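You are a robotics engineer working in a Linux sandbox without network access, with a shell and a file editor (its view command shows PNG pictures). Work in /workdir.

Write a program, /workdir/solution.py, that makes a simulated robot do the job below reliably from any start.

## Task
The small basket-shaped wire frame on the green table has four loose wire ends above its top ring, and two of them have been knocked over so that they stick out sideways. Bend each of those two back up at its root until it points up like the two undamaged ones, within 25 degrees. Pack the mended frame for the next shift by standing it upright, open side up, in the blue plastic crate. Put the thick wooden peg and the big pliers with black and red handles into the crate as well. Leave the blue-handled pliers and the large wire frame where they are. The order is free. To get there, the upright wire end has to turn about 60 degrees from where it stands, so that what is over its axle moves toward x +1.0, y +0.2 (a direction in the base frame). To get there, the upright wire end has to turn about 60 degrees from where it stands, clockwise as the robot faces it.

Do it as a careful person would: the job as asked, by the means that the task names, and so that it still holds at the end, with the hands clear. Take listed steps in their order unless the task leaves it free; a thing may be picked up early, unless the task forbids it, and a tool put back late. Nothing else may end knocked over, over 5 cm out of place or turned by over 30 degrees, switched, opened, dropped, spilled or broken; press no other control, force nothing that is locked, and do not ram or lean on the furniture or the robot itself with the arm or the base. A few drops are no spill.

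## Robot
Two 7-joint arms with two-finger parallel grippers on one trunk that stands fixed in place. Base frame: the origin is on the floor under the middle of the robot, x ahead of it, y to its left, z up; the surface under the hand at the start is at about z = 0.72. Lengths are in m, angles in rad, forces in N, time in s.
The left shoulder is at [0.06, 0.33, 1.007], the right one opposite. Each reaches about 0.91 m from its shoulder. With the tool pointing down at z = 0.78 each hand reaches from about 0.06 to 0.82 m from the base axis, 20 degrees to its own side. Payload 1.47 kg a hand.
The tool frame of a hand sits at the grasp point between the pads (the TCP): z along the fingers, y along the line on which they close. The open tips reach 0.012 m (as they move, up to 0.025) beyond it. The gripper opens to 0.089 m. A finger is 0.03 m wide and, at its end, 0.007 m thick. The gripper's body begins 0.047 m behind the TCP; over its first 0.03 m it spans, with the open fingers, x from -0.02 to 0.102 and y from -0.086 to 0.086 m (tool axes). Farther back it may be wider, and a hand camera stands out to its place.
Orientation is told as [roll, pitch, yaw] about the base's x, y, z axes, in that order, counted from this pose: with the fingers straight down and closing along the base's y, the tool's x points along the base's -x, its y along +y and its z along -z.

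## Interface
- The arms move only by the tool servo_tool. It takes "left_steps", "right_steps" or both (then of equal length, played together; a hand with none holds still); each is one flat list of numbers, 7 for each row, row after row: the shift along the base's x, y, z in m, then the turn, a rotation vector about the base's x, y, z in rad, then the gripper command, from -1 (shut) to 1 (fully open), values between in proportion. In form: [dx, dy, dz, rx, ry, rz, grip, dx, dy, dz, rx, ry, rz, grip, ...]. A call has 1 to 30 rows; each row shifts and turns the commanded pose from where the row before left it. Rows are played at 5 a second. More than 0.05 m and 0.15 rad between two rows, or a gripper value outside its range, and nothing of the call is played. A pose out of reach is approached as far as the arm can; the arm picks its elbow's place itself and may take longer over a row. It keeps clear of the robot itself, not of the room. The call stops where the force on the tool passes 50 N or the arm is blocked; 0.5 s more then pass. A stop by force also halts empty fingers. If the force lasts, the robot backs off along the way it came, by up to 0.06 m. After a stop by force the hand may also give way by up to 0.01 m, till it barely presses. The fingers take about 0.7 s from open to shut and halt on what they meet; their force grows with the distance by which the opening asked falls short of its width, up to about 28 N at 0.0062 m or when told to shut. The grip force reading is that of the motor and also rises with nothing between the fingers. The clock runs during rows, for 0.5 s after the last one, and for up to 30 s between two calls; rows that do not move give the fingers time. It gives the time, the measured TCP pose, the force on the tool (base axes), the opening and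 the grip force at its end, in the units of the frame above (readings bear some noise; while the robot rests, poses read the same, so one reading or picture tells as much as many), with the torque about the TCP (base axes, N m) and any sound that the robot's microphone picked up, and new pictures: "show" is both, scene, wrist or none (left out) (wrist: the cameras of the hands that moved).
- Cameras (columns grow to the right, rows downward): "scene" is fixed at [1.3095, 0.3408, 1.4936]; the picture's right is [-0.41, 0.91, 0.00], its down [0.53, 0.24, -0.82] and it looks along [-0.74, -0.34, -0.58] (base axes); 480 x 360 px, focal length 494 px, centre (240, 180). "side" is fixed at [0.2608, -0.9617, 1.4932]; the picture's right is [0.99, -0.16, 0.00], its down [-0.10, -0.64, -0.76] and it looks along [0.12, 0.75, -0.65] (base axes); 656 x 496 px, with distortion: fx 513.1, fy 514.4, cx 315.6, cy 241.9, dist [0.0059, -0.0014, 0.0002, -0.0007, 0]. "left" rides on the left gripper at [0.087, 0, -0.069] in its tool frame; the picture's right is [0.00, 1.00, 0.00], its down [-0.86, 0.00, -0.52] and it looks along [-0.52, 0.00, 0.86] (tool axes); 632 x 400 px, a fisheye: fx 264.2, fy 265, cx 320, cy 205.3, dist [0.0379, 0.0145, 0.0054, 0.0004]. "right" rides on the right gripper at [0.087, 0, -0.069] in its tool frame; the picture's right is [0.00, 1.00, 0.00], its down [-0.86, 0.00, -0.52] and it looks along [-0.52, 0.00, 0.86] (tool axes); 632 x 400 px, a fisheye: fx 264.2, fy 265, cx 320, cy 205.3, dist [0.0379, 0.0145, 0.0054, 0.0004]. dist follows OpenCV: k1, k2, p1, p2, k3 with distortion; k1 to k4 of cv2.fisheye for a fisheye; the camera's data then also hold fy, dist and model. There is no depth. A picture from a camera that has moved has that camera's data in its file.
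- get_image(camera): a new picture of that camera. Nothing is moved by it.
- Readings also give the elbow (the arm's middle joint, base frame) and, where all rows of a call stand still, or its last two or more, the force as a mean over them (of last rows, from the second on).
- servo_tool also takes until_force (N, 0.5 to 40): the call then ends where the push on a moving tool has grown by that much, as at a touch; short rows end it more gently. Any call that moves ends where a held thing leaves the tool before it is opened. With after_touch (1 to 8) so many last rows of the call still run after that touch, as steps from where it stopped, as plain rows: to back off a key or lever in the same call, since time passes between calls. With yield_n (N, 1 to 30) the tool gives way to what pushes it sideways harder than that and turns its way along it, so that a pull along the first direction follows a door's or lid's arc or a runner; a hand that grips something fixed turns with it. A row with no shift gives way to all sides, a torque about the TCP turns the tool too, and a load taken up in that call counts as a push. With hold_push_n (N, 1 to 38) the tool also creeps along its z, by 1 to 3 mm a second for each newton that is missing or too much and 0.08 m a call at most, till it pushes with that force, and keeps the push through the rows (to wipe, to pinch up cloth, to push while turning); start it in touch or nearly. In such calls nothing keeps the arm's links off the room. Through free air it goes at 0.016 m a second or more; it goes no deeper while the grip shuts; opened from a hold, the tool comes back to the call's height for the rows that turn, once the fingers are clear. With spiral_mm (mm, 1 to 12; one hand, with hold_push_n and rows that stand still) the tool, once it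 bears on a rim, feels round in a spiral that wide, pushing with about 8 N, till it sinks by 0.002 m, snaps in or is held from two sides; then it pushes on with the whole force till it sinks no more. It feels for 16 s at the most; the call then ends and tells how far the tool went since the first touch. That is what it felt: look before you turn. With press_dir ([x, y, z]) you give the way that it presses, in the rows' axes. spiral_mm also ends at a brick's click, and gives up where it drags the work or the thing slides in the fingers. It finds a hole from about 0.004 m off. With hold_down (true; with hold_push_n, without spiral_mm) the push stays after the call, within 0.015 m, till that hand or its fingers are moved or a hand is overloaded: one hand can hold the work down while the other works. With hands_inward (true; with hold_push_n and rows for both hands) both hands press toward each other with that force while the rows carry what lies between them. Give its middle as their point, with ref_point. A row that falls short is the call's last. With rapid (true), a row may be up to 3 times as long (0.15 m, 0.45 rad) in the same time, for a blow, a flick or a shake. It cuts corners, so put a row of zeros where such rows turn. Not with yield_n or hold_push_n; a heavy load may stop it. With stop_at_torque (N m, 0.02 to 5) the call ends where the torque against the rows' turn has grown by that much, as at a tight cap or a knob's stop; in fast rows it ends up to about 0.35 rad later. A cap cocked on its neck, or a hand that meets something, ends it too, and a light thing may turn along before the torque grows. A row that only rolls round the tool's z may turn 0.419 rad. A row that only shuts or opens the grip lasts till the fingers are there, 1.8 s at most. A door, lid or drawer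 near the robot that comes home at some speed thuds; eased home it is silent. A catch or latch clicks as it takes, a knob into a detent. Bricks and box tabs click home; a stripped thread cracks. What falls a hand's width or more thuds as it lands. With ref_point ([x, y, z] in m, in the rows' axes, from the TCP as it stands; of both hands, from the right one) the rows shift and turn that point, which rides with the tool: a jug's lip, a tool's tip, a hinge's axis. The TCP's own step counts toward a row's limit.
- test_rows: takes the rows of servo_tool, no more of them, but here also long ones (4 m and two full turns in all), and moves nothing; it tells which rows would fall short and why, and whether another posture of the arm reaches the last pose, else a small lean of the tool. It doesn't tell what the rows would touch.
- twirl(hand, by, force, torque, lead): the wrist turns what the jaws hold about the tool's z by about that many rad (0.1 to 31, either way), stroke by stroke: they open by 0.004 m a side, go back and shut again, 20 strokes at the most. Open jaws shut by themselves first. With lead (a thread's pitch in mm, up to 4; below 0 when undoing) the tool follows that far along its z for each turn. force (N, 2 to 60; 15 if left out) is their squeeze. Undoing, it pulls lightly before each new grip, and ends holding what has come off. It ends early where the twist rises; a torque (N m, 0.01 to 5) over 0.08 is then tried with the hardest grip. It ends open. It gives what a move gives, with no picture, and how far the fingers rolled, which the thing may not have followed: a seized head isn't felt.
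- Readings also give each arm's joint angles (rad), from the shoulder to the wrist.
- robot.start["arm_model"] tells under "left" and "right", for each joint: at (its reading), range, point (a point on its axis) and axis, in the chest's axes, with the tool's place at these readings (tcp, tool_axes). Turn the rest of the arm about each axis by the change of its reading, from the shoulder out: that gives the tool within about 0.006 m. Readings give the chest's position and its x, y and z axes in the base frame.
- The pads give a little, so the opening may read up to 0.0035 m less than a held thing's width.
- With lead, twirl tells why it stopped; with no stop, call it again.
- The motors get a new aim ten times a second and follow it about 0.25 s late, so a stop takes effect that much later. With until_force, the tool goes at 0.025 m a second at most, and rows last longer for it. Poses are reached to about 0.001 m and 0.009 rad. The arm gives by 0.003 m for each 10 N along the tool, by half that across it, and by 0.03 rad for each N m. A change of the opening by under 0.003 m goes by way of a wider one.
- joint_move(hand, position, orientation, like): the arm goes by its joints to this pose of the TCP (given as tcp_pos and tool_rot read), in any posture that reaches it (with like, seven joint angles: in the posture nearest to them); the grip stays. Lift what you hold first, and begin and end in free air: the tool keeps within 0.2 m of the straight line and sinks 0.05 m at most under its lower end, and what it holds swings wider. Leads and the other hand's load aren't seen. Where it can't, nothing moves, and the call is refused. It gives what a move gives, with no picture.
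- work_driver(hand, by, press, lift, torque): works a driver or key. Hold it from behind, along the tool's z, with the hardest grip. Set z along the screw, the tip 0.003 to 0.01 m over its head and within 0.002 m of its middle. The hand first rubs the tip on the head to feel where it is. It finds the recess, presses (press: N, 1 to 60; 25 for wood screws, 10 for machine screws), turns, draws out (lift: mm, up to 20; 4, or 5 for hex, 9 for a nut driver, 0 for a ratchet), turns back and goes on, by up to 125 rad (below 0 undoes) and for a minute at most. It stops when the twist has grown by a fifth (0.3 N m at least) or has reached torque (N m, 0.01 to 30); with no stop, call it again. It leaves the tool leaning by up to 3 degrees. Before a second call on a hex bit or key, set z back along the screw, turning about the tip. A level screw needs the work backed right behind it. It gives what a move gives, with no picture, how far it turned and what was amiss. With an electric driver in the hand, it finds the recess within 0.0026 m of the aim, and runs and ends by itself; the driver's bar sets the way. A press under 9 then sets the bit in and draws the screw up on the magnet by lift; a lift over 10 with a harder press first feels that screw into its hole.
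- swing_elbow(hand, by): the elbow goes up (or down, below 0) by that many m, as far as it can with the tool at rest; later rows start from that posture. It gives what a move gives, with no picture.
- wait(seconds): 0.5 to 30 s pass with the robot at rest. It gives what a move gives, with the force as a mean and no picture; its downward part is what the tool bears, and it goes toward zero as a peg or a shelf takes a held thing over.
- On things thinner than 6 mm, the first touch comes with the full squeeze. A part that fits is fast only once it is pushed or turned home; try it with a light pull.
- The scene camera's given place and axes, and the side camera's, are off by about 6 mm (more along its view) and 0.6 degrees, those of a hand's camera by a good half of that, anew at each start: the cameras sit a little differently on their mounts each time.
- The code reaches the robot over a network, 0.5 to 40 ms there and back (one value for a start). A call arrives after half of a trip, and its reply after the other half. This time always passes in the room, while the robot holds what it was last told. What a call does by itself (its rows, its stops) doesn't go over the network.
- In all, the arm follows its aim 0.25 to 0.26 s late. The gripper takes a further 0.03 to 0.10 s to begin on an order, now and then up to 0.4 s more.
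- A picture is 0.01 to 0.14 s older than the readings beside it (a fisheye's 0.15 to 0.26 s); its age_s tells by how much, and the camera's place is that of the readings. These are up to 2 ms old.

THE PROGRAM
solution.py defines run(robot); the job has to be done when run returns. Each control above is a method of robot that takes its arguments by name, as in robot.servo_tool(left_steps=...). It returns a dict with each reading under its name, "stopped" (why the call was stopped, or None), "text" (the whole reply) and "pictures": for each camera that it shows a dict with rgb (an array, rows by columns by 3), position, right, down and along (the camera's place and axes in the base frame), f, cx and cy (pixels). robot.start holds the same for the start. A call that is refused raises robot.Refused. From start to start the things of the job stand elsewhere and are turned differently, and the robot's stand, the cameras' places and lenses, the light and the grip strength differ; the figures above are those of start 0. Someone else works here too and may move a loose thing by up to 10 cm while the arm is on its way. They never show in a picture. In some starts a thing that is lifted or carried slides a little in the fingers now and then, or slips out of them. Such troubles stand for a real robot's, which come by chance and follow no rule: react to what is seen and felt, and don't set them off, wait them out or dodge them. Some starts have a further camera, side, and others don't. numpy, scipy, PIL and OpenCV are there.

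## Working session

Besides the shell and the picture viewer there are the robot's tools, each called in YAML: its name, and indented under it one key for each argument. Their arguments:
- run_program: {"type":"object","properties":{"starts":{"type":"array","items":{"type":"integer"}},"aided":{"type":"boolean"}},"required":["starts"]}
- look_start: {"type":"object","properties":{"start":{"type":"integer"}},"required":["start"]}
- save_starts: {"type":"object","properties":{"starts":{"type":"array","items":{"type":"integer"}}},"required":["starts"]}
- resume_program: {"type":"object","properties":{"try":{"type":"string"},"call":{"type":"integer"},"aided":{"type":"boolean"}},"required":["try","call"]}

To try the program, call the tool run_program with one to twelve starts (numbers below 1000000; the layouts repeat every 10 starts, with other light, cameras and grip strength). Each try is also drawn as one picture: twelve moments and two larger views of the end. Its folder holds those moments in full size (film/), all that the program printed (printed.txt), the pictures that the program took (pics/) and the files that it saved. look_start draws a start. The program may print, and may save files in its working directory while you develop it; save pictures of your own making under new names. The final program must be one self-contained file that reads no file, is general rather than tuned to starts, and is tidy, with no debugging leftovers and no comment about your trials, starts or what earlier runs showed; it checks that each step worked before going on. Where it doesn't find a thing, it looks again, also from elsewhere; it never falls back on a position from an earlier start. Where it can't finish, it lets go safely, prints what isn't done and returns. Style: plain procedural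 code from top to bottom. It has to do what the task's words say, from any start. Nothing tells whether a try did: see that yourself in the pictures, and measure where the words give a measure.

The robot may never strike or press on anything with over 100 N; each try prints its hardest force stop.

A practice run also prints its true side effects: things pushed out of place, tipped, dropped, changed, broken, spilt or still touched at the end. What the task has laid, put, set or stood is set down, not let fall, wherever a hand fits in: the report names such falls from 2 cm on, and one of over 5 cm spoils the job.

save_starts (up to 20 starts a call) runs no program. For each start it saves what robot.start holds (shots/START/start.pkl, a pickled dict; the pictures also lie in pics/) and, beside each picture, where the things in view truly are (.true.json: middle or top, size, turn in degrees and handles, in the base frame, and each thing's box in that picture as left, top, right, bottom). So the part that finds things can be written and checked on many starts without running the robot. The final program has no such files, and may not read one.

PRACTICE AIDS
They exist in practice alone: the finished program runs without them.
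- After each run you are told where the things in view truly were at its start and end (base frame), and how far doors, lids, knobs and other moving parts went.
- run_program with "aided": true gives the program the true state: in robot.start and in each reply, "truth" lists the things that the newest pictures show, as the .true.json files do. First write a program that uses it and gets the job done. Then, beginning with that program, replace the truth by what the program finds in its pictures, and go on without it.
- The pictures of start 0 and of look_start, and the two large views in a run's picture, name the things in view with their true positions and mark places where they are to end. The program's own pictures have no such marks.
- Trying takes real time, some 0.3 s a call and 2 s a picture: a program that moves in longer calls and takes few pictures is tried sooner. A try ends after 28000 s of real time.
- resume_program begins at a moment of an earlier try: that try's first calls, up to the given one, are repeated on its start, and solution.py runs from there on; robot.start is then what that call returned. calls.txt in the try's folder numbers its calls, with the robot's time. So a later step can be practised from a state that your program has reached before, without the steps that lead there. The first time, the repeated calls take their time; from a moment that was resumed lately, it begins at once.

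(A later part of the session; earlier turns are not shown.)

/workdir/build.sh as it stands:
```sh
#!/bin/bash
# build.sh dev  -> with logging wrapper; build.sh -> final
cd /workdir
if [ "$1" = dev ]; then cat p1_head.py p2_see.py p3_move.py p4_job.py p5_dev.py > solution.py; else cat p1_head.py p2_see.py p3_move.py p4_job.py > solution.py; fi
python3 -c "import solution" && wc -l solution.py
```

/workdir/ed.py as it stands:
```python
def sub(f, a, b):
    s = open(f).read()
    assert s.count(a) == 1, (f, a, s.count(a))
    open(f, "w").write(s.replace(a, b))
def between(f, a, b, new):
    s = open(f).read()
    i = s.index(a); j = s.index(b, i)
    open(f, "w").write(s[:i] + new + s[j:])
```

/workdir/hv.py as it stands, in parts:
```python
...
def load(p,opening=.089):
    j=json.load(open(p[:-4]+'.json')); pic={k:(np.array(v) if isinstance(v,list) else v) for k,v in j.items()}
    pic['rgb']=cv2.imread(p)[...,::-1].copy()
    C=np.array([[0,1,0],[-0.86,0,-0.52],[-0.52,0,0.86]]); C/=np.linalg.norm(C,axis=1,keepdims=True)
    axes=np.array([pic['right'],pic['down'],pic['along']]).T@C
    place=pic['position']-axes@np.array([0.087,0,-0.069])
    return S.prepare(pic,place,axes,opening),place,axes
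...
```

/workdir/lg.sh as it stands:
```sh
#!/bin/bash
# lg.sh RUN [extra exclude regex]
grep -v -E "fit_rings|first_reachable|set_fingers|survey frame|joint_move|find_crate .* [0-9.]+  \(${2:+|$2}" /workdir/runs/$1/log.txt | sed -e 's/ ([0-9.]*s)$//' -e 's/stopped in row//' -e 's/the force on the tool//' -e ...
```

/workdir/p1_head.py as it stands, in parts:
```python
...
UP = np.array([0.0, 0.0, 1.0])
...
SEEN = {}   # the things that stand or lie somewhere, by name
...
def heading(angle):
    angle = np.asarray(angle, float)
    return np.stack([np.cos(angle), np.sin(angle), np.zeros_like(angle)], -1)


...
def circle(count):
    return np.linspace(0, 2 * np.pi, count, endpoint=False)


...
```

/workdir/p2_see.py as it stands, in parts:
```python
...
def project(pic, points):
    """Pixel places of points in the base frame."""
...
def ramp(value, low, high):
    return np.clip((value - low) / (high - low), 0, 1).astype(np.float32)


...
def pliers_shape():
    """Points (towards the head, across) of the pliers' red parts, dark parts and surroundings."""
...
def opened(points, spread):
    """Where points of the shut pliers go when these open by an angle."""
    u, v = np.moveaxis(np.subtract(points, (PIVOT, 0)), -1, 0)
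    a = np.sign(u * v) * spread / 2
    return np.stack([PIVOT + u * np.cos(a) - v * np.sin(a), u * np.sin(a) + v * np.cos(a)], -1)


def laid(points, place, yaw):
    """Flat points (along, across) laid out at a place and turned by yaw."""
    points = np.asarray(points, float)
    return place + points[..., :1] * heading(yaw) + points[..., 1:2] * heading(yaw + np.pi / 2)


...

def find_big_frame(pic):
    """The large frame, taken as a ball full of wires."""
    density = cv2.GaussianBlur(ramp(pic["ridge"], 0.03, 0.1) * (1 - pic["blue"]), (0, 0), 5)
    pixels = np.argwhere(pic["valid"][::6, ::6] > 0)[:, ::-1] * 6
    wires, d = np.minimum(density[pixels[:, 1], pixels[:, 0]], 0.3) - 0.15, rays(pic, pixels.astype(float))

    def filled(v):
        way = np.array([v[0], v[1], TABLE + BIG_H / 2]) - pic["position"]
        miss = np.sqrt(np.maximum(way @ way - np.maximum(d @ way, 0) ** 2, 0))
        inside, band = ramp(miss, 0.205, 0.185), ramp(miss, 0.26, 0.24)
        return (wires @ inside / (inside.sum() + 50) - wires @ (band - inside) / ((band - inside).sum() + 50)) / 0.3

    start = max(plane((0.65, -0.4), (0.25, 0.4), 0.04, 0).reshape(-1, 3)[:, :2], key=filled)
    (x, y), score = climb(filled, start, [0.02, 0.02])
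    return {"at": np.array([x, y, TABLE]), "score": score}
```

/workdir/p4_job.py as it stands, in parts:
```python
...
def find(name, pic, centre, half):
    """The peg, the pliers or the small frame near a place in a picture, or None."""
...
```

```bash
cd /workdir && head -40 runs/044_start105/log.txt | cut -c1-330; sed -n 60,90p p5_dev.py
```

```text
[174] #5 fit_rings [ 0.656 -0.126  0.724] 0.87 (0.1s)
[174] #5 find_crate [0.711 0.237 0.72 ] 0.98  (0.3s)
[181]   joint_move [0.476, 0.136, 0.187, 1.332, -0.028, 1.674, -2.482] from [2.735, -0.398, -1.731, 1.318, -0.403, 1.744, -2.222] [0.1939, 0.3312, 1.2755]
[194] #13 first_reachable left [0.65 0.25 1.1  1.45 0.   0.  ] room 0.040 spare 0.026 merit 0.042 of 42 (0.0s)
[198] #16 find_crate [0.711 0.229 0.72 ] 0.99  (0.3s)
[198] #17 first_reachable left [0.65 0.24 1.1  4.6  0.   0.  ] room 0.040 spare 0.025 merit 0.040 of 42 (0.0s)
[206] #20 find_crate [0.711 0.237 0.72 ] 0.99  (0.3s)
[206] #20 locate_crate crate [0.711 0.233 0.72 ] yaw -7 sc 0.99 (0.9s)
[206] #21 first_reachable left [ 0.6  -0.07  0.98  5.46  0.    0.  ] room 0.040 spare 0.007 merit 0.039 of 77 (0.0s)
[210] #24 fit_rings [ 0.658 -0.122  0.725] 0.96 (0.1s)
[210] #25 first_reachable left [ 0.55 -0.1   0.98  0.75  0.    0.  ] room 0.040 spare 0.032 merit 0.039 of 77 (0.0s)
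[221] #29 fit_rings [ 0.658 -0.128  0.725] 0.94 (0.1s)
[221] #29 locate frame [ 0.658 -0.125  0.72 ] yaw 88 sc 0.94 leans [64 64  4  5] sure 0.26 (0.6s)
[221] #30 first_reachable left [0.62 0.35 0.98 0.52 0.   0.  ] room 0.040 spare 0.044 merit 0.050 of 330 (0.0s)
[225] #34 first_reachable left [0.58 0.29 0.98 0.52 0.   0.  ] room 0.040 spare 0.058 merit 0.050 of 330 (0.0s)
[228] #37 locate peg [0.585 0.288 0.733] yaw 0 sc 0.80 standing (0.7s)
[228] #37 survey frame [ 0.658 -0.125  0.72 ] yaw 88 sc 0.94 leans [64 64  4  5] sure 0.26; peg [0.585 0.288 0.733] yaw 0 sc 0.80 standing; pliers [ 0.488 -0.623  0.72 ] yaw 292 sc 0.82 spread 0; crate [0.711 0.233 0.72 ] yaw -7 sc 0.99; big frame [ 0.624 -0.541  0.72 ] yaw 0 sc 0.54 (8.2s)
[231] #39 first_reachable right [ 0.49 -0.62  1.08 -1.57  0.    0.  ] room 0.040 spare 0.102 merit 0.040 of 330 (0.0s)
[235] #42 locate pliers [ 0.486 -0.616  0.72 ] yaw 292 sc 0.78 spread 1 (1.8s)
[235] plan_grasp FAILED neither hand gets at the pliers
[235] pick FAILED neither hand gets at the pliers
[235] #43 first_reachable right [ 0.49 -0.62  1.08 -1.57  0.    0.  ] room 0.040 spare 0.103 merit 0.040 of 330 (0.0s)
[240] #46 locate pliers [ 0.486 -0.615  0.72 ] yaw 292 sc 0.77 spread 1 (1.8s)
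[240] plan_grasp FAILED neither hand gets at the pliers
[240] pick FAILED neither hand gets at the pliers
[240] #47 first_reachable right [ 0.49 -0.62  1.08 -1.57  0.    0.  ] room 0.040 spare 0.103 merit 0.040 of 330 (0.0s)
[245] #50 locate pliers [ 0.486 -0.616  0.72 ] yaw 292 sc 0.77 spread 1 (1.8s)
[245] plan_grasp FAILED neither hand gets at the pliers
[245] pick FAILED neither hand gets at the pliers
[245] #51 first_reachable right [ 0.49 -0.62  1.08 -1.57  0.    0.  ] room 0.040 spare 0.103 merit 0.040 of 330 (0.0s)
[249] #54 locate pliers [ 0.486 -0.616  0.72 ] yaw 292 sc 0.77 spread 1 (1.8s)
[249] plan_grasp FAILED neither hand gets at the pliers
[249] pick FAILED neither hand gets at the pliers
[253] #56 first_reachable left [ 0.55 -0.1   0.98  0.75  0.    0.  ] room 0.040 spare 0.030 merit 0.040 of 77 (0.0s)
[259] #59 fit_rings [ 0.657 -0.128  0.725] 0.94 (0.1s)
[259] #60 first_reachable left [ 0.6  -0.02  0.98  3.91  0.    0.  ] room 0.040 spare 0.042 merit 0.037 of 77 (0.0s)
[267] #63 fit_rings [ 0.663 -0.123  0.724] 0.97 (0.1s)
[267] #63 locate frame [ 0.66  -0.125  0.72 ] yaw 88 sc 0.97 leans [66 63  4  4] sure 0.32 (0.6s)
[267] #63 bending_spots 12 [(array([ 0.59, -0.14,  0.72]), np.float64(1.0471975511965974), np.float64(0.01360290122898381))] (3.0s)
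[267] #64 first_reachable left [ 0.6  -0.06  0.81  3.89 -0.1  -0.1 ] room 0.012 spare 0.073 merit 0.022 of 1 (0.0s)
traced("first_reachable", lambda r, robot, plans, **k: r and f"{r['hand']} {np.round(r['poses'][-1], 2)} room {r['room']:.3f} spare {r['spare']:.3f} merit {r['merit']:.3f} of {len(plans)}")
traced("plan_grasp", lambda r, robot, name: f"{r['hand']} {r['label']} {np.round(r['poses'][-1], 2)} room {r['room']:.3f}")
traced("bending_spots", lambda r, i: f"{len(r)} {r[:1]}")
traced("pick", lambda r, robot, name: name + " " + (hs(*HELD) if HELD else "nothing held"))
traced("put", lambda r, robot, hand, *a: hs(hand))
traced("confirm", lambda r, robot, h, name: f"{name} {np.round(r[:2], 3)} sc {LAST[0]:.2f}")
LAST = [0]
def keep(f):
    def g(*a):
        r = f(*a); LAST[0] = r["score"]; return r
    return g
for k_ in FINDERS: FINDERS[k_] = keep(FINDERS[k_])
traced("pliers_shown", lambda r, *a: f"{r:.2f}")
traced("carry", lambda r, robot, h, g: hs(h))
traced("bend", lambda r, robot, i: str(i))
traced("fit_rings", lambda r, pic, feet: f"{np.round(r['foot'], 3)} {r['score']:.2f}")
traced("find_crate", lambda r, pic, *a: f"{np.round(r.get('at', 0), 3)} {r['score']:.2f} {'check' if a else ''}")
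traced("set_fingers", lambda r, robot, h, *o: f"{o[-1]:.3f} " + hs(h))
_run = run
def run(robot):
    spy = Spy(robot); SPY[:] = [spy]; LOG.clear()
    try: _run(spy)
    except SystemExit as e: log(e); print(e)
    finally:
        open("log.txt", "w").write("\n".join(LOG) + "\n")
        pickle.dump(spy.pics, open("pics.pkl", "wb")); pickle.dump(spy.joints, open("joints.pkl", "wb"))
```

```bash
cd /workdir && cat > t22.py <<'E'
from hv import *
import sys
T_=[]
for run in sys.argv[1:]:
    for p in sorted(glob.glob(f'runs/{run}/pics/*right.png')):
        pic,place,_=load(p)
        if abs(place[1]+.42)<.03 and place[2]>1.1:
            b=S.find_big_frame(pic); print(run,os.path.basename(p),np.round(b['at'][:2],3),round(b['score'],2))
            im=cv2.imread(p); d=cv2.GaussianBlur(S.ramp(pic["ridge"],0.03,0.1)*(1-pic["blue"]),(0,0),5)
            for z in (.72,.87,1.02):
                cv2.polylines(im,[S.project(pic,b['at']*(1,1,0)+.19*S.heading(S.circle(60))+z*S.UP).astype(np.int32)],True,(0,255,255),1)
            T_.append(np.hstack([im,cv2.cvtColor((np.minimum(d/.3,1)*255).astype(np.uint8),cv2.COLOR_GRAY2BGR)])); break
cv2.imwrite('v/m.png',np.vstack(T_))
E
python3 t22.py 044_start105 043_start105 043_start107
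```

```text
044_start105 127_right.png [ 0.624 -0.541] 0.55
043_start105 010_right.png [ 0.672 -0.532] 0.59
043_start107 010_right.png [ 0.627 -0.499] 0.59
```

View /workdir/v/m.png

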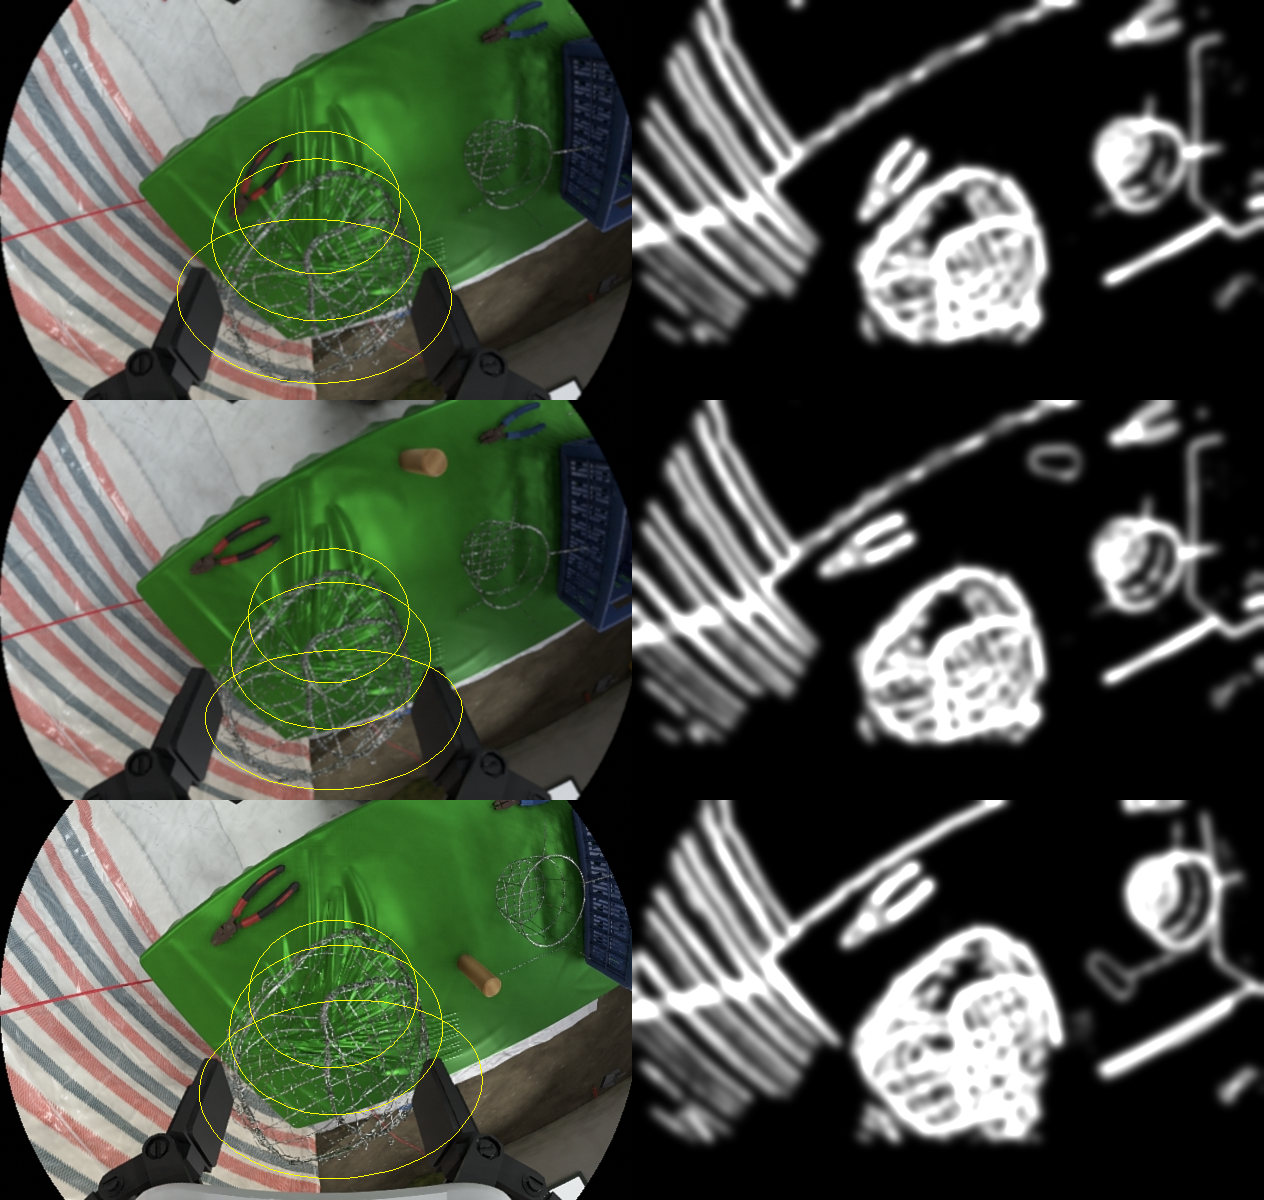

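```bash
cd /workdir && python3 - <<'E'
from ed import sub
sub('p2_see.py','''    density = cv2.GaussianBlur(ramp(pic["ridge"], 0.03, 0.1) * (1 - pic["blue"]), (0, 0), 5)
''','''    stout = cv2.dilate(np.maximum(pic["blue"], pic["red"]), np.ones((21, 21)))   # the crate and the pliers
    density = cv2.GaussianBlur(ramp(pic["ridge"], 0.03, 0.1) * (1 - stout), (0, 0), 5)
''')
E
./build.sh; cat > t23.py <<'E'
from hv import *
import importlib.util
sp=importlib.util.spec_from_file_location('old','bak/solution_final_d.py'); O=importlib.util.module_from_spec(sp); sp.loader.exec_module(O)
for run in ['044_start105']+[f'043_start{n}' for n in range(100,110)]+[f'042_start{n}' for n in range(90,100)]:
    for p in sorted(glob.glob(f'runs/{run}/pics/*right.png')):
        j=json.load(open(p[:-4]+'.json'))
        if not (j['position'][1]<-.3 and j['position'][2]>1.2): continue
        pic,place,_=load(p)
        if abs(place[1]+.42)<.03 and place[2]>1.1:
            a,b=O.find_big_frame(pic),S.find_big_frame(pic); print(run,np.round(a['at'][:2],3),round(a['score'],2),np.round(b['at'][:2],3),round(b['score'],2)); break
E
python3 t23.py
```

```text
1511 solution.py
044_start105 [ 0.624 -0.541] 0.55 [ 0.655 -0.54 ] 0.58
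043_start100 [ 0.672 -0.532] 0.62 [ 0.664 -0.532] 0.62
043_start101 [ 0.667 -0.448] 0.47 [ 0.666 -0.448] 0.48
043_start102 [ 0.616 -0.49 ] 0.57 [ 0.613 -0.49 ] 0.57
043_start103 [ 0.573 -0.502] 0.5 [ 0.564 -0.505] 0.54
043_start104 [ 0.566 -0.499] 0.59 [ 0.564 -0.5  ] 0.6
043_start105 [ 0.672 -0.532] 0.59 [ 0.666 -0.534] 0.58
043_start106 [ 0.575 -0.466] 0.52 [ 0.573 -0.463] 0.54
043_start107 [ 0.627 -0.499] 0.59 [ 0.619 -0.497] 0.6
043_start108 [ 0.578 -0.498] 0.51 [ 0.571 -0.504] 0.58
043_start109 [ 0.621 -0.49 ] 0.58 [ 0.611 -0.491] 0.6
042_start90 [ 0.668 -0.531] 0.65 [ 0.661 -0.53 ] 0.65
042_start91 [ 0.663 -0.45 ] 0.49 [ 0.663 -0.45 ] 0.5
042_start92 [ 0.613 -0.495] 0.6 [ 0.611 -0.496] 0.6
042_start93 [ 0.576 -0.502] 0.54 [ 0.566 -0.504] 0.58
042_start94 [ 0.57  -0.502] 0.57 [ 0.568 -0.503] 0.58
042_start95 [ 0.672 -0.531] 0.62 [ 0.664 -0.534] 0.62
042_start96 [ 0.576 -0.46 ] 0.52 [ 0.574 -0.459] 0.53
042_start97 [ 0.625 -0.502] 0.58 [ 0.617 -0.506] 0.59
042_start98 [ 0.572 -0.494] 0.52 [ 0.565 -0.497] 0.59
042_start99 [ 0.625 -0.491] 0.53 [ 0.616 -0.494] 0.55
```

```bash
cd /workdir && python3 - <<'E'
from ed import sub, between
between('p2_see.py','def find_big_frame(pic):','    pixels = np.argwhere(pic["valid"][::6','''def find_big_frame(pic, pliers):
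    """The large frame, taken as a ball full of wires; the handles of the pliers, if these are known, are no wires."""
    density = ramp(pic["ridge"], 0.03, 0.1) * (1 - pic["blue"])
    if pliers:
        body = laid(opened(pliers_shape()[2], pliers["spread"]), pliers["at"] + 0.011 * UP, pliers["yaw"])
        cv2.fillConvexPoly(density, cv2.convexHull(project(pic, body).astype(np.int32)), 0)
    density = cv2.GaussianBlur(density, (0, 0), 5)
''')
sub('p4_job.py','find_big_frame(pic)','find_big_frame(pic, found.get("pliers", SEEN.get("pliers")))')
sub('hv.py','S.find_big_frame(pic)','S.find_big_frame(pic,None)')
sub('t23.py','S.find_big_frame(pic)',"S.find_big_frame(pic,S.find('pliers',pic,S.MIDDLE,S.EXTENT))")
E
./build.sh; python3 t23.py | head -11; ./build.sh dev
```

```text
1514 solution.py
044_start105 [ 0.624 -0.541] 0.55 [ 0.666 -0.534] 0.61
043_start100 [ 0.672 -0.532] 0.62 [ 0.661 -0.531] 0.65
043_start101 [ 0.667 -0.448] 0.47 [ 0.667 -0.448] 0.47
043_start102 [ 0.616 -0.49 ] 0.57 [ 0.615 -0.49 ] 0.58
043_start103 [ 0.573 -0.502] 0.5 [ 0.564 -0.505] 0.54
043_start104 [ 0.566 -0.499] 0.59 [ 0.564 -0.5  ] 0.59
043_start105 [ 0.672 -0.532] 0.59 [ 0.666 -0.534] 0.59
043_start106 [ 0.575 -0.466] 0.52 [ 0.569 -0.464] 0.53
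043_start107 [ 0.627 -0.499] 0.59 [ 0.618 -0.499] 0.6
043_start108 [ 0.578 -0.498] 0.51 [ 0.572 -0.501] 0.57
043_start109 [ 0.621 -0.49 ] 0.58 [ 0.612 -0.489] 0.6
1599 solution.py
```

resume_program:
  try: "043_start105"
  call: 93

```text
start 105: the program ran to its end; ended at 651 s after 288 calls; force stops 0; side effects: none; picture: runs/045_start105/film.png
truly, at the start (base frame, m): small started wire frame middle [0.66, -0.125, 0.77], turned 164.0 degrees; crate top [0.711, 0.233, 0.733], turned 173.0 degrees; thick wooden mandrel middle [0.415, -0.231, 0.78], turned -4.0 degrees; combination pliers middle [0.394, -0.612, 0.728], turned -94.0 degrees; small blue pliers middle [0.419, 0.0, 0.727], turned -85.0 degrees; pliers handle middle [0.443, 0.012, 0.726], turned to 6.0 degrees (shut 0.0, open 32.0); raised wire end tip middle [0.614, -0.493, 0.987], turned to -0.0 degrees (shut 0.0, open 178.0); raised wire end middle middle [0.595, -0.508, 0.977], turned to 0.0 degrees (shut 0.0, open 178.0); short cut length of wire middle [0.404, 0.31, 0.721]
truly, at the end (base frame, m): small started wire frame middle [0.784, 0.238, 0.784], turned -156.0 degrees; crate top [0.712, 0.233, 0.733], turned 173.0 degrees; thick wooden mandrel middle [0.587, 0.289, 0.793], turned 139.0 degrees; combination pliers middle [0.679, 0.236, 0.742], turned 84.0 degrees; raised wire end middle [0.58, -0.517, 0.966], turned to -0.0 degrees (shut 0.0, open 178.0); raised wire end middle middle [0.595, -0.508, 0.977], turned to 0.0 degrees (shut 0.0, open 178.0); raised wire end tip middle [0.614, -0.493, 0.987], turned to -0.0 degrees (shut 0.0, open 178.0); steel parts dish middle [0.43, 0.68, 0.741], turned 180.0 degrees; wire S-hook middle [0.51, 0.57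, 0.722], turned -55.0 degrees
truly, parts that move: pliers handle turns from 0 (shut) to 32 (open) degrees: 6 at the start, -0 to 8.5 on the way, 0 at the end; raised wire end tip turns from 0 (shut) to 178 (open) degrees: -0 at the start, -0 to -0 on the way, -0 at the end; raised wire end middle turns from 0 (shut) to 178 (open) degrees: 0 at the start, 0 to 0 on the way, 0 at the end; short hooked wire end middle turns from 0 (shut) to 178 (open) degrees: 0 at the start, 0 to 0 on the way, 0 at the end; long hooked wire end tip turns from 0 (shut) to 178 (open) degrees: 0 at the start, 0 to 0 on the way, 0 at the end; pliers handle turns from 0 (shut) to 32 (open) degrees: 6 at the start, 6 to 6 on the way, 6 at the end; pliers handle turns from 0 (shut) to 32 (open) degrees: -0 at the start, -0 to -0 on the way, -0 at the end; raised wire end turns from 0 (shut) to 178 (open) degrees: -0 at the start, -0 to -0 on the way, -0 at the end
```

```bash
cd /workdir && W=200 ./lg.sh 045_start105 | head -40; sed -i 's/ramp(miss, 0.205, 0.185), ramp(miss, 0.26, 0.24)/ramp(miss, 0.21, 0.19), ramp(miss, 0.265, 0.245)/' p2_see.py; ./build.sh; python3 t23.py
```

```text
[202] #20 locate_crate crate [0.711 0.233] yaw -7 sc 0.99
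[216] #29 locate frame [ 0.657 -0.125 ] yaw 88 sc 0.92 leans [64 64 4 4] sure 0.30
[220] #33 locate peg [0.585 0.288 0.733] yaw 0 sc 0.78 standing
[226] #38 locate pliers [ 0.486 -0.616 ] yaw 292 sc 0.76 spread 1
[226] #39 plan_grasp right drag handle [ 0.43 -0.55 0.75 -1.33 0.07 -0.29] room -0.013
[234] #43 confirm pliers [ 0.002 -0.002] sc 0.90
[243] #48 pliers_shown 0.95
[257] #54 pick pliers nothing held
[260] #58 locate pliers [ 0.426 -0.737 ] yaw 286 sc 0.88 spread 9
[266] #61 plan_grasp right neck [ 0.43 -0.76 0.74 -1.28 0. 0. ] room 0.025
[269] #64 confirm pliers [ 0.002 -0.001] sc 0.93
[278] #69 pliers_shown 0.97
[286] #74 pick pliers nothing held
[288] #78 locate pliers [ 0.424 -0.739 ] yaw 286 sc 0.88 spread 0
[288] #79 plan_grasp right both handles [ 0.42 -0.72 0.74 -1.29 0. 0. ] room 0.025
[292] #82 confirm pliers [ 0.001 -0.002] sc 0.93
[301] #87 pliers_shown 0.97
[306] #90 pick pliers right w 0.0613 gf 24.1 F [-0.3, 0.1, -3.9] M [0.02, 0.01, 0.0]
[319] #94 carry right w 0.0613 gf 24.0 F [0.4, -0.5, -2.7] M [0.04, 0.01, -0.01]
[319] call 95 23 (right hand): touch [0.4235, -0.2409, 0.7412] {F: [0.6, -0.2, -3.2] g: 24.0}
[328] #99 put right w 0.0884 gf 0.1 F [0.5, -0.8, -0.5] M [0.02, 0.01, 0.0]
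[337] #104 locate pliers [ 0.429 -0.259 ] yaw 287 sc 0.88 spread 0
[337] #105 plan_grasp left both handles [ 0.42 -0.24 0.74 1.87 0. 0. ] room 0.025
[342] #108 confirm pliers [0. 0.001] sc 0.91
[350] #113 pliers_shown 0.93
[356] #116 pick pliers left w 0.0613 gf 23.7 F [0.0, 0.0, -3.4] M [0.04, -0.04, -0.03]
[376] #122 carry left w 0.0613 gf 23.8 F [-0.7, 0.6, -4.2] M [-0.02, -0.01, 0.02]
[377] #124 find_crate [0.711 0.233] 0.99 check
[385] call 126 23 (left hand): touch [0.6684, 0.2192, 0.7547] {F: [-0.6, -0.4, -2.3] g: 23.5}
[395] #130 put left w 0.0884 gf 0.2 F [-0.4, -0.9, -0.2] M [0.02, -0.06, 0.0]
[397] #134 locate pliers [0.67 0.239 0.733] yaw 84 sc 0.88 spread 0
[412] #143 locate frame [ 0.658 -0.125 ] yaw 88 sc 0.93 leans [63 63 4 5] sure 0.29
[412] #143 bending_spots 12 [(array([ 0.59, -0.12, 0.72]), (1.0471975511965974), (0.014442126594821105))]
[412] #144 plan_grasp left ring [ 0.6 -0.06 0.81 3.89 -0.1 -0.1 ] room 0.008
[421] #147 confirm frame [0.003 0.001] sc 0.97
[429] #152 confirm frame [0.001 0. ] sc 0.91
[434] #155 pick frame left w 0.0048 gf 22.3 F [1.1, -0.9, -0.8] M [0.01, 0.06, -0.02]
[438] #157 carry left w 0.0048 gf 22.7 F [0.3, -0.1, -1.1] M [-0.01, 0.09, -0.01]
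[438] call 158 24 (left hand): touch [0.5077, -0.1391, 0.8058] {F: [-0.4, 0.9, 0.6] g: 23.0}
[447] #162 put left w 0.0888 gf 0.1 F [-0.4, -0.5, 0.2] M [0.04, 0.02, -0.02]
1514 solution.py
044_start105 [ 0.624 -0.541] 0.55 [ 0.672 -0.537] 0.6
043_start100 [ 0.672 -0.532] 0.62 [ 0.668 -0.533] 0.64
043_start101 [ 0.667 -0.448] 0.47 [ 0.674 -0.449] 0.47
043_start102 [ 0.616 -0.49 ] 0.57 [ 0.622 -0.491] 0.57
043_start103 [ 0.573 -0.502] 0.5 [ 0.571 -0.506] 0.54
043_start104 [ 0.566 -0.499] 0.59 [ 0.57  -0.501] 0.58
043_start105 [ 0.672 -0.532] 0.59 [ 0.673 -0.537] 0.59
043_start106 [ 0.575 -0.466] 0.52 [ 0.576 -0.463] 0.53
043_start107 [ 0.627 -0.499] 0.59 [ 0.625 -0.497] 0.6
043_start108 [ 0.578 -0.498] 0.51 [ 0.579 -0.502] 0.56
043_start109 [ 0.621 -0.49 ] 0.58 [ 0.619 -0.489] 0.6
042_start90 [ 0.668 -0.531] 0.65 [ 0.665 -0.535] 0.67
042_start91 [ 0.663 -0.45 ] 0.49 [ 0.67  -0.449] 0.49
042_start92 [ 0.613 -0.495] 0.6 [ 0.619 -0.496] 0.6
042_start93 [ 0.576 -0.502] 0.54 [ 0.574 -0.505] 0.58
042_start94 [ 0.57  -0.502] 0.57 [ 0.574 -0.502] 0.57
042_start95 [ 0.672 -0.531] 0.62 [ 0.67  -0.536] 0.64
042_start96 [ 0.576 -0.46 ] 0.52 [ 0.576 -0.46 ] 0.53
042_start97 [ 0.625 -0.502] 0.58 [ 0.623 -0.505] 0.59
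042_start98 [ 0.572 -0.494] 0.52 [ 0.571 -0.5  ] 0.58
042_start99 [ 0.625 -0.491] 0.53 [ 0.623 -0.495] 0.55
```

```bash
cd /workdir && ./build.sh dev
```

```text
1599 solution.py
```

resume_program:
  try: "043_start107"
  call: 58

```text
start 107: the program ran to its end; ended at 686 s after 342 calls; force stops 0; side effects: none; picture: runs/046_start107/film.png
truly, at the start (base frame, m): small started wire frame middle [0.567, -0.018, 0.77], turned 172.0 degrees; crate top [0.631, 0.309, 0.733], turned 180.0 degrees; thick wooden mandrel middle [0.664, -0.195, 0.78], turned 72.0 degrees; combination pliers middle [0.346, -0.542, 0.728], turned -81.0 degrees; raised wire end middle middle [0.545, -0.458, 0.977], turned to 0.0 degrees (shut 0.0, open 178.0)
truly, at the end (base frame, m): small started wire frame middle [0.7, 0.308, 0.784], turned -148.0 degrees; crate top [0.631, 0.309, 0.733], turned 180.0 degrees; thick wooden mandrel middle [0.497, 0.28, 0.793], turned 135.0 degrees; combination pliers middle [0.562, 0.296, 0.741], turned -91.0 degrees; raised wire end middle [0.53, -0.467, 0.966], turned to -0.0 degrees (shut 0.0, open 178.0); raised wire end middle middle [0.545, -0.458, 0.977], turned to 0.0 degrees (shut 0.0, open 178.0); raised wire end tip middle [0.564, -0.443, 0.987], turned to -0.0 degrees (shut 0.0, open 178.0); straight wire end tip middle [0.543, -0.348, 0.869], turned to -0.0 degrees (shut 0.0, open 178.0); steel parts dish middle [0.38, 0.73, 0.741], turned 180.0 degrees; long cut length of wire middle [0.32, 0.395, 0.721]; wire S-hook middle [0.46, 0.62, 0.722], turned -55.0 degrees; upright wire end tip middle [0.636, 0.37, 0.9], turned to 0.3 degrees (shut 0.0, open 178.0); middle cut length of wire middle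 [0.389, 0.38, 0.721]; short cut length of wire middle [0.354, 0.36, 0.721]
truly, parts that move: raised wire end middle turns from 0 (shut) to 178 (open) degrees: 0 at the start, 0 to 0 on the way, 0 at the end; pliers handle turns from 0 (shut) to 32 (open) degrees: 1 at the start, -0 to 32 on the way, -0 at the end; pliers handle turns from 0 (shut) to 32 (open) degrees: 1 at the start, 1 to 1 on the way, 1 at the end; pliers handle turns from 0 (shut) to 32 (open) degrees: 6 at the start, 6 to 6 on the way, 6 at the end; pliers handle turns from 0 (shut) to 32 (open) degrees: 32 at the start, 32 to 32 on the way, 32 at the end; raised wire end turns from 0 (shut) to 178 (open) degrees: -0 at the start, -0 to -0 on the way, -0 at the end; raised wire end tip turns from 0 (shut) to 178 (open) degrees: -0 at the start, -0 to -0 on the way, -0 at the end; short hooked wire end middle turns from 0 (shut) to 178 (open) degrees: 0 at the start, 0 to 0 on the way, 0 at the end
```

resume_program:
  try: "043_start100"
  call: 52

```text
start 100: the program ran to its end; ended at 638 s after 329 calls; force stops 0; side effects: none; picture: runs/047_start100/film.png
truly, at the start (base frame, m): small started wire frame middle [0.64, -0.05, 0.77], turned 180.0 degrees; crate top [0.681, 0.259, 0.733], turned 180.0 degrees; thick wooden mandrel middle [0.37, -0.233, 0.78], turned 87.0 degrees; combination pliers middle [0.423, -0.469, 0.728], turned -98.0 degrees
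truly, at the end (base frame, m): small started wire frame middle [0.754, 0.257, 0.784], turned -150.0 degrees; crate top [0.681, 0.26, 0.733], turned 180.0 degrees; thick wooden mandrel middle [0.549, 0.226, 0.793], turned 169.0 degrees; combination pliers middle [0.611, 0.258, 0.741], turned -91.0 degrees; raised wire end middle [0.58, -0.517, 0.966], turned to -0.0 degrees (shut 0.0, open 178.0); raised wire end middle middle [0.595, -0.508, 0.977], turned to 0.0 degrees (shut 0.0, open 178.0); raised wire end tip middle [0.614, -0.493, 0.987], turned to -0.0 degrees (shut 0.0, open 178.0); steel parts dish middle [0.43, 0.68, 0.741], turned 180.0 degrees
truly, parts that move: pliers handle turns from 0 (shut) to 32 (open) degrees: 1 at the start, -0 to 18.8 on the way, -0 at the end; pliers handle turns from 0 (shut) to 32 (open) degrees: 6 at the start, 6 to 6 on the way, 6 at the end; pliers handle turns from 0 (shut) to 32 (open) degrees: 1 at the start, 1 to 1 on the way, 1 at the end; pliers handle turns from 0 (shut) to 32 (open) degrees: 4.4 at the start, 4.4 to 4.4 on the way, 4.4 at the end; raised wire end turns from 0 (shut) to 178 (open) degrees: -0 at the start, -0 to -0 on the way, -0 at the end; raised wire end middle turns from 0 (shut) to 178 (open) degrees: 0 at the start, 0 to 0 on the way, 0 at the end; raised wire end tip turns from 0 (shut) to 178 (open) degrees: -0 at the start, -0 to -0 on the way, -0 at the end; short hooked wire end middle turns from 0 (shut) to 178 (open) degrees: 0 at the start, 0 to 0 on the way, 0 at the end
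Trouble: the peg slipped out of the fingers
```

```bash
cd /workdir; for r in 046_start107 047_start100; do echo == $r; W=150 ./lg.sh $r 'confirm|shown|frame|bend' | head -32; done
```

```text
== 046_start107
[145] #18 locate_crate crate [0.63 0.308] yaw -0 sc 0.99
[167] #32 locate peg [ 0.664 -0.196 ] yaw 0 sc 0.92 standing
[179] #39 locate pliers [ 0.361 -0.599 ] yaw 333 sc 0.83 spread 31
[179] #40 plan_grasp right drag handle [ 0.33 -0.63 0.74 -6.37 0. 0. ] room 0.025
[188] call 46 11 (right hand): touch [0.3342, -0.6313, 0.7445] {F: [0.6, -0.5, -0.5] g: 0.0}
[206] #54 pick pliers nothing held
[208] #58 locate pliers [ 0.382 -0.718 ] yaw 333 sc 0.85 spread 30
[208] #59 plan_grasp right neck [ 0.4 -0.73 0.74 -6.75 0. 0. ] room 0.025
[229] #72 pick pliers nothing held
[231] #76 locate pliers [ 0.387 -0.719 ] yaw 333 sc 0.86 spread 0
[231] #77 plan_grasp right both handles [ 0.37 -0.71 0.74 -6.76 0. 0. ] room 0.025
[249] #88 pick pliers right w 0.0614 gf 28.1 F [0.0, 0.2, -3.5] M [-0.01, 0.01, -0.04]
[278] #94 carry right w 0.0614 gf 27.7 F [-0.2, 0.3, -2.8] M [0.01, 0.0, -0.03]
[278] call 95 22 (right hand): touch [0.4347, -0.2215, 0.744] {F: [-0.6, 0.1, -2.7] g: 28.0}
[287] #99 put right w 0.0883 gf 0.1 F [-0.1, 0.3, -0.2] M [-0.01, 0.02, 0.01]
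[297] #106 locate pliers [ 0.43 -0.238 ] yaw 252 sc 0.90 spread 0
[297] #107 plan_grasp left both handles [ 0.44 -0.22 0.74 4.39 0. 0. ] room 0.025
[319] #118 pick pliers left w 0.0616 gf 26.5 F [0.2, -1.0, -3.5] M [0.03, 0.02, 0.02]
[332] #123 carry left w 0.0616 gf 26.8 F [-0.3, -0.4, -2.2] M [0.0, 0.01, 0.01]
[333] #125 find_crate [0.63 0.308] 0.98 check
[341] call 127 22 (left hand): touch [0.5706, 0.3167, 0.7557] {F: [0.3, -0.1, -2.5] g: 26.6}
[350] #131 put left w 0.0882 gf 0.0 F [0.5, 0.0, 0.5] M [0.02, -0.01, -0.03]
[352] #135 locate pliers [0.569 0.299 0.733] yaw 269 sc 0.90 spread 0
[364] #144 plan_grasp left ring [ 0.5 0.03 0.81 0.89 -0.09 -0.11] room 0.013
[391] #159 carry left w 0.0057 gf 26.3 F [-0.5, 0.3, 0.6] M [0.08, 0.01, 0.0]
[391] call 160 24 (left hand): touch [0.5048, -0.0992, 0.8048] {F: [0.7, -0.1, 0.2] g: 26.0}
[401] #164 put left w 0.0884 gf 0.2 F [-0.2, 0.0, -0.4] M [0.0, 0.03, -0.02]
[511] #238 plan_grasp left ring [ 0.51 -0.1 0.81 2.95 -0.14 0.03] room 0.011
[542] #253 carry left w 0.0053 gf 26.2 F [0.5, -0.3, -0.8] M [0.02, 0.08, 0.03]
[543] #255 find_crate [0.63 0.308] 0.98 check
[550] call 257 24 (left hand): touch [0.6164, 0.3075, 0.8193] {F: [0.3, -0.4, 0.2] g: 26.2}
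[560] #261 put left w 0.0888 gf 0.1 F [-0.8, -0.8, 0.3] M [0.0, -0.01, 0.02]
== 047_start100
[115] #17 locate_crate crate [0.681 0.258] yaw -0 sc 0.99
[131] #29 locate peg [ 0.371 -0.236 ] yaw 0 sc 0.94 standing
[138] #34 locate pliers [ 0.466 -0.534 ] yaw 312 sc 0.83 spread 4
[138] #35 plan_grasp right drag handle [ 0.39 -0.5 0.75 -4.08 0.18 -0.24] room 0.025
[174] #50 pick pliers nothing held
[182] #56 locate pliers [ 0.427 -0.741 ] yaw 304 sc 0.82 spread 19
[182] #57 plan_grasp right neck [ 0.44 -0.76 0.74 -4.12 0. 0. ] room 0.025
[203] #70 pick pliers nothing held
[206] #74 locate pliers [ 0.43 -0.744 ] yaw 303 sc 0.86 spread 0
[206] #75 plan_grasp right both handles [ 0.42 -0.73 0.74 -4.13 0. 0. ] room 0.025
[222] #86 pick pliers right w 0.0613 gf 28.2 F [-0.2, 0.6, -3.4] M [-0.02, -0.04, -0.01]
[244] #91 carry right w 0.0613 gf 27.4 F [0.5, -0.4, -2.9] M [0.0, 0.01, -0.01]
[244] call 92 23 (right hand): touch [0.4998, -0.203, 0.7412] {F: [0.5, 0.6, -3.0] g: 27.4}
[253] #96 put right w 0.0886 gf 0.1 F [0.1, -0.4, -0.7] M [0.01, 0.0, 0.0]
[268] #104 locate pliers [ 0.496 -0.217 ] yaw 243 sc 0.90 spread 0
[268] #105 plan_grasp left both handles [ 0.5 -0.2 0.74 1.1 0. 0. ] room 0.025
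[287] #116 pick pliers left w 0.0616 gf 27.8 F [0.6, 0.1, -3.3] M [0.03, -0.01, 0.02]
[298] #120 carry left w 0.0616 gf 27.7 F [0.2, 0.2, -3.0] M [0.04, -0.02, -0.03]
[299] #122 find_crate [0.681 0.258] 0.99 check
[308] call 124 22 (left hand): touch [0.6207, 0.2776, 0.7563] {F: [0.2, -0.4, -2.2] g: 27.9}
[317] #128 put left w 0.0882 gf 0.0 F [0.0, 0.2, 0.3] M [0.01, -0.01, 0.0]
[319] #132 locate pliers [0.623 0.258 0.733] yaw 269 sc 0.84 spread 0
[332] #141 plan_grasp left ring [ 0.57 -0.01 0.81 4.15 -0.07 -0.12] room 0.009
[360] #155 carry left w 0.0054 gf 25.8 F [-0.3, 0.2, -1.6] M [0.05, 0.01, 0.02]
[360] call 156 24 (left hand): touch [0.5521, -0.118, 0.8041] {F: [-0.3, -0.1, 0.6] g: 26.2}
[370] #160 put left w 0.0885 gf 0.3 F [0.4, 0.8, -0.7] M [-0.02, -0.05, 0.0]
[474] #228 plan_grasp left ring [ 0.55 -0.12 0.81 3.12 -0.14 0. ] room 0.010
[505] #243 carry left w 0.0021 gf 24.9 F [-0.6, -0.8, -1.4] M [-0.01, 0.09, 0.0]
[506] #245 find_crate [0.681 0.258] 0.98 check
[513] call 247 25 (left hand): touch [0.6687, 0.258, 0.8153] {F: [0.0, 0.4, -0.3] g: 25.7}
[524] #251 put left w 0.0892 gf 0.0 F [0.0, 0.0, 0.5] M [0.0, 0.0, -0.01]
[538] #263 locate peg [ 0.372 -0.235 ] yaw 0 sc 0.94 standing
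```

```bash
cd /workdir && python3 - <<'E'
import pickle,cv2,numpy as np
T=[]
for r,ns in (('047_start100',(38,44,56)),('046_start107',(48,58,76))):
    P=pickle.load(open(f'runs/{r}/pics.pkl','rb'))
    for n in ns:
        p=min(P,key=lambda p:abs(p['n']-n)); im=cv2.imdecode(p['rgb'],1)[...,::-1].copy(); im=cv2.resize(im,None,fx=.8,fy=.8,interpolation=cv2.INTER_AREA); cv2.putText(im,f"{r} {p['n']}",(5,20),0,.6,(0,255,255),2); T.append(im)
cv2.imwrite('v/m.png',np.vstack([np.hstack(T[:3]),np.hstack(T[3:])]))
E
```

```text
(no output)
```

View /workdir/v/m.png

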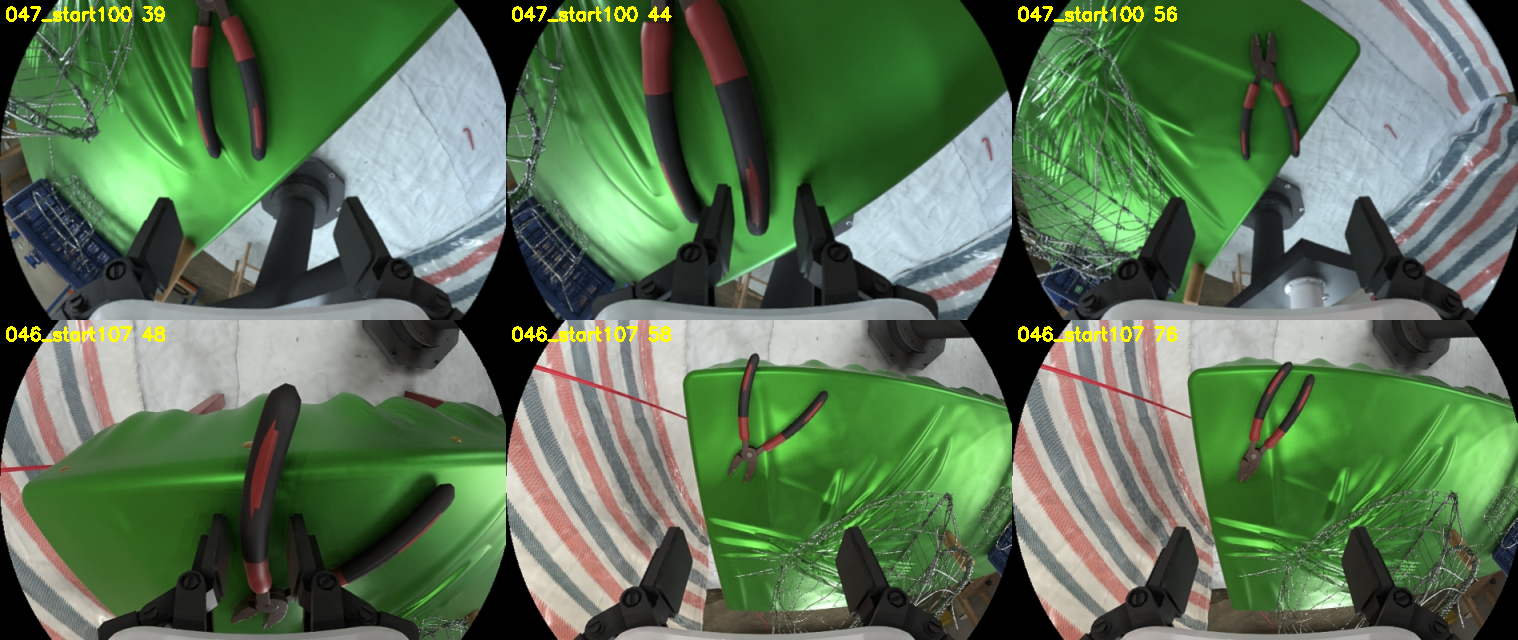

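```bash
cd /workdir && python3 - <<'E'
import pickle,numpy as np
for r,a,b in (('046_start107',87,95),('047_start100',85,92),('045_start105',89,95)):
    print(r)
    for n,k,d in pickle.load(open(f'runs/{r}/joints.pkl','rb')):
        if a<=n<=b: print('  ',n,k,d['right_tcp_pos'],np.round(d['right_tool_rot'],2))
E
```

```text
046_start107
   87 servo_tool [0.3696, -0.7128, 0.741] [ 0.   -0.   -0.48]
   88 servo_tool [0.3699, -0.7118, 0.7796] [ 0.    0.   -0.48]
   90 servo_tool [0.3702, -0.712, 1.0798] [ 0.    0.   -0.48]
   91 servo_tool [0.3975, -0.4905, 1.0804] [-0.    0.    1.73]
   92 servo_tool [0.4254, -0.27, 1.0802] [ 0.   -0.   -2.35]
   93 servo_tool [0.4318, -0.2223, 1.0805] [-0.   -0.01 -1.87]
   94 servo_tool [0.4353, -0.2207, 0.7813] [-0.   -0.   -1.87]
   95 servo_tool [0.4347, -0.2215, 0.744] [-0.   -0.01 -1.88]
047_start100
   85 servo_tool [0.4175, -0.7292, 0.7412] [-0.    0.    2.15]
   86 servo_tool [0.417, -0.7301, 0.7795] [-0.    0.    2.15]
   88 servo_tool [0.4171, -0.7295, 1.0799] [-0.    0.    2.15]
   89 servo_tool [0.4927, -0.2385, 1.0799] [ 0.   -0.    1.18]
   90 servo_tool [0.4975, -0.2043, 1.0802] [-0.    0.    1.11]
   91 servo_tool [0.4992, -0.2033, 0.7807] [-0.   0.   1.1]
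   92 servo_tool [0.4998, -0.203, 0.7412] [-0.   0.   1.1]
045_start105
   89 servo_tool [0.4196, -0.7216, 0.741] [ 0.   -0.   -1.28]
   90 servo_tool [0.4201, -0.7214, 0.7786] [ 0.    0.   -1.29]
   92 servo_tool [0.3619, -0.6011, 0.7783] [ 0.    0.   -1.29]
   93 servo_tool [0.3631, -0.6019, 0.7817] [ 0.    0.   -1.28]
   94 servo_tool [0.4244, -0.2405, 0.7809] [ 0.01  0.   -1.28]
   95 servo_tool [0.4235, -0.2409, 0.7412] [-0.   -0.01 -1.28]
```

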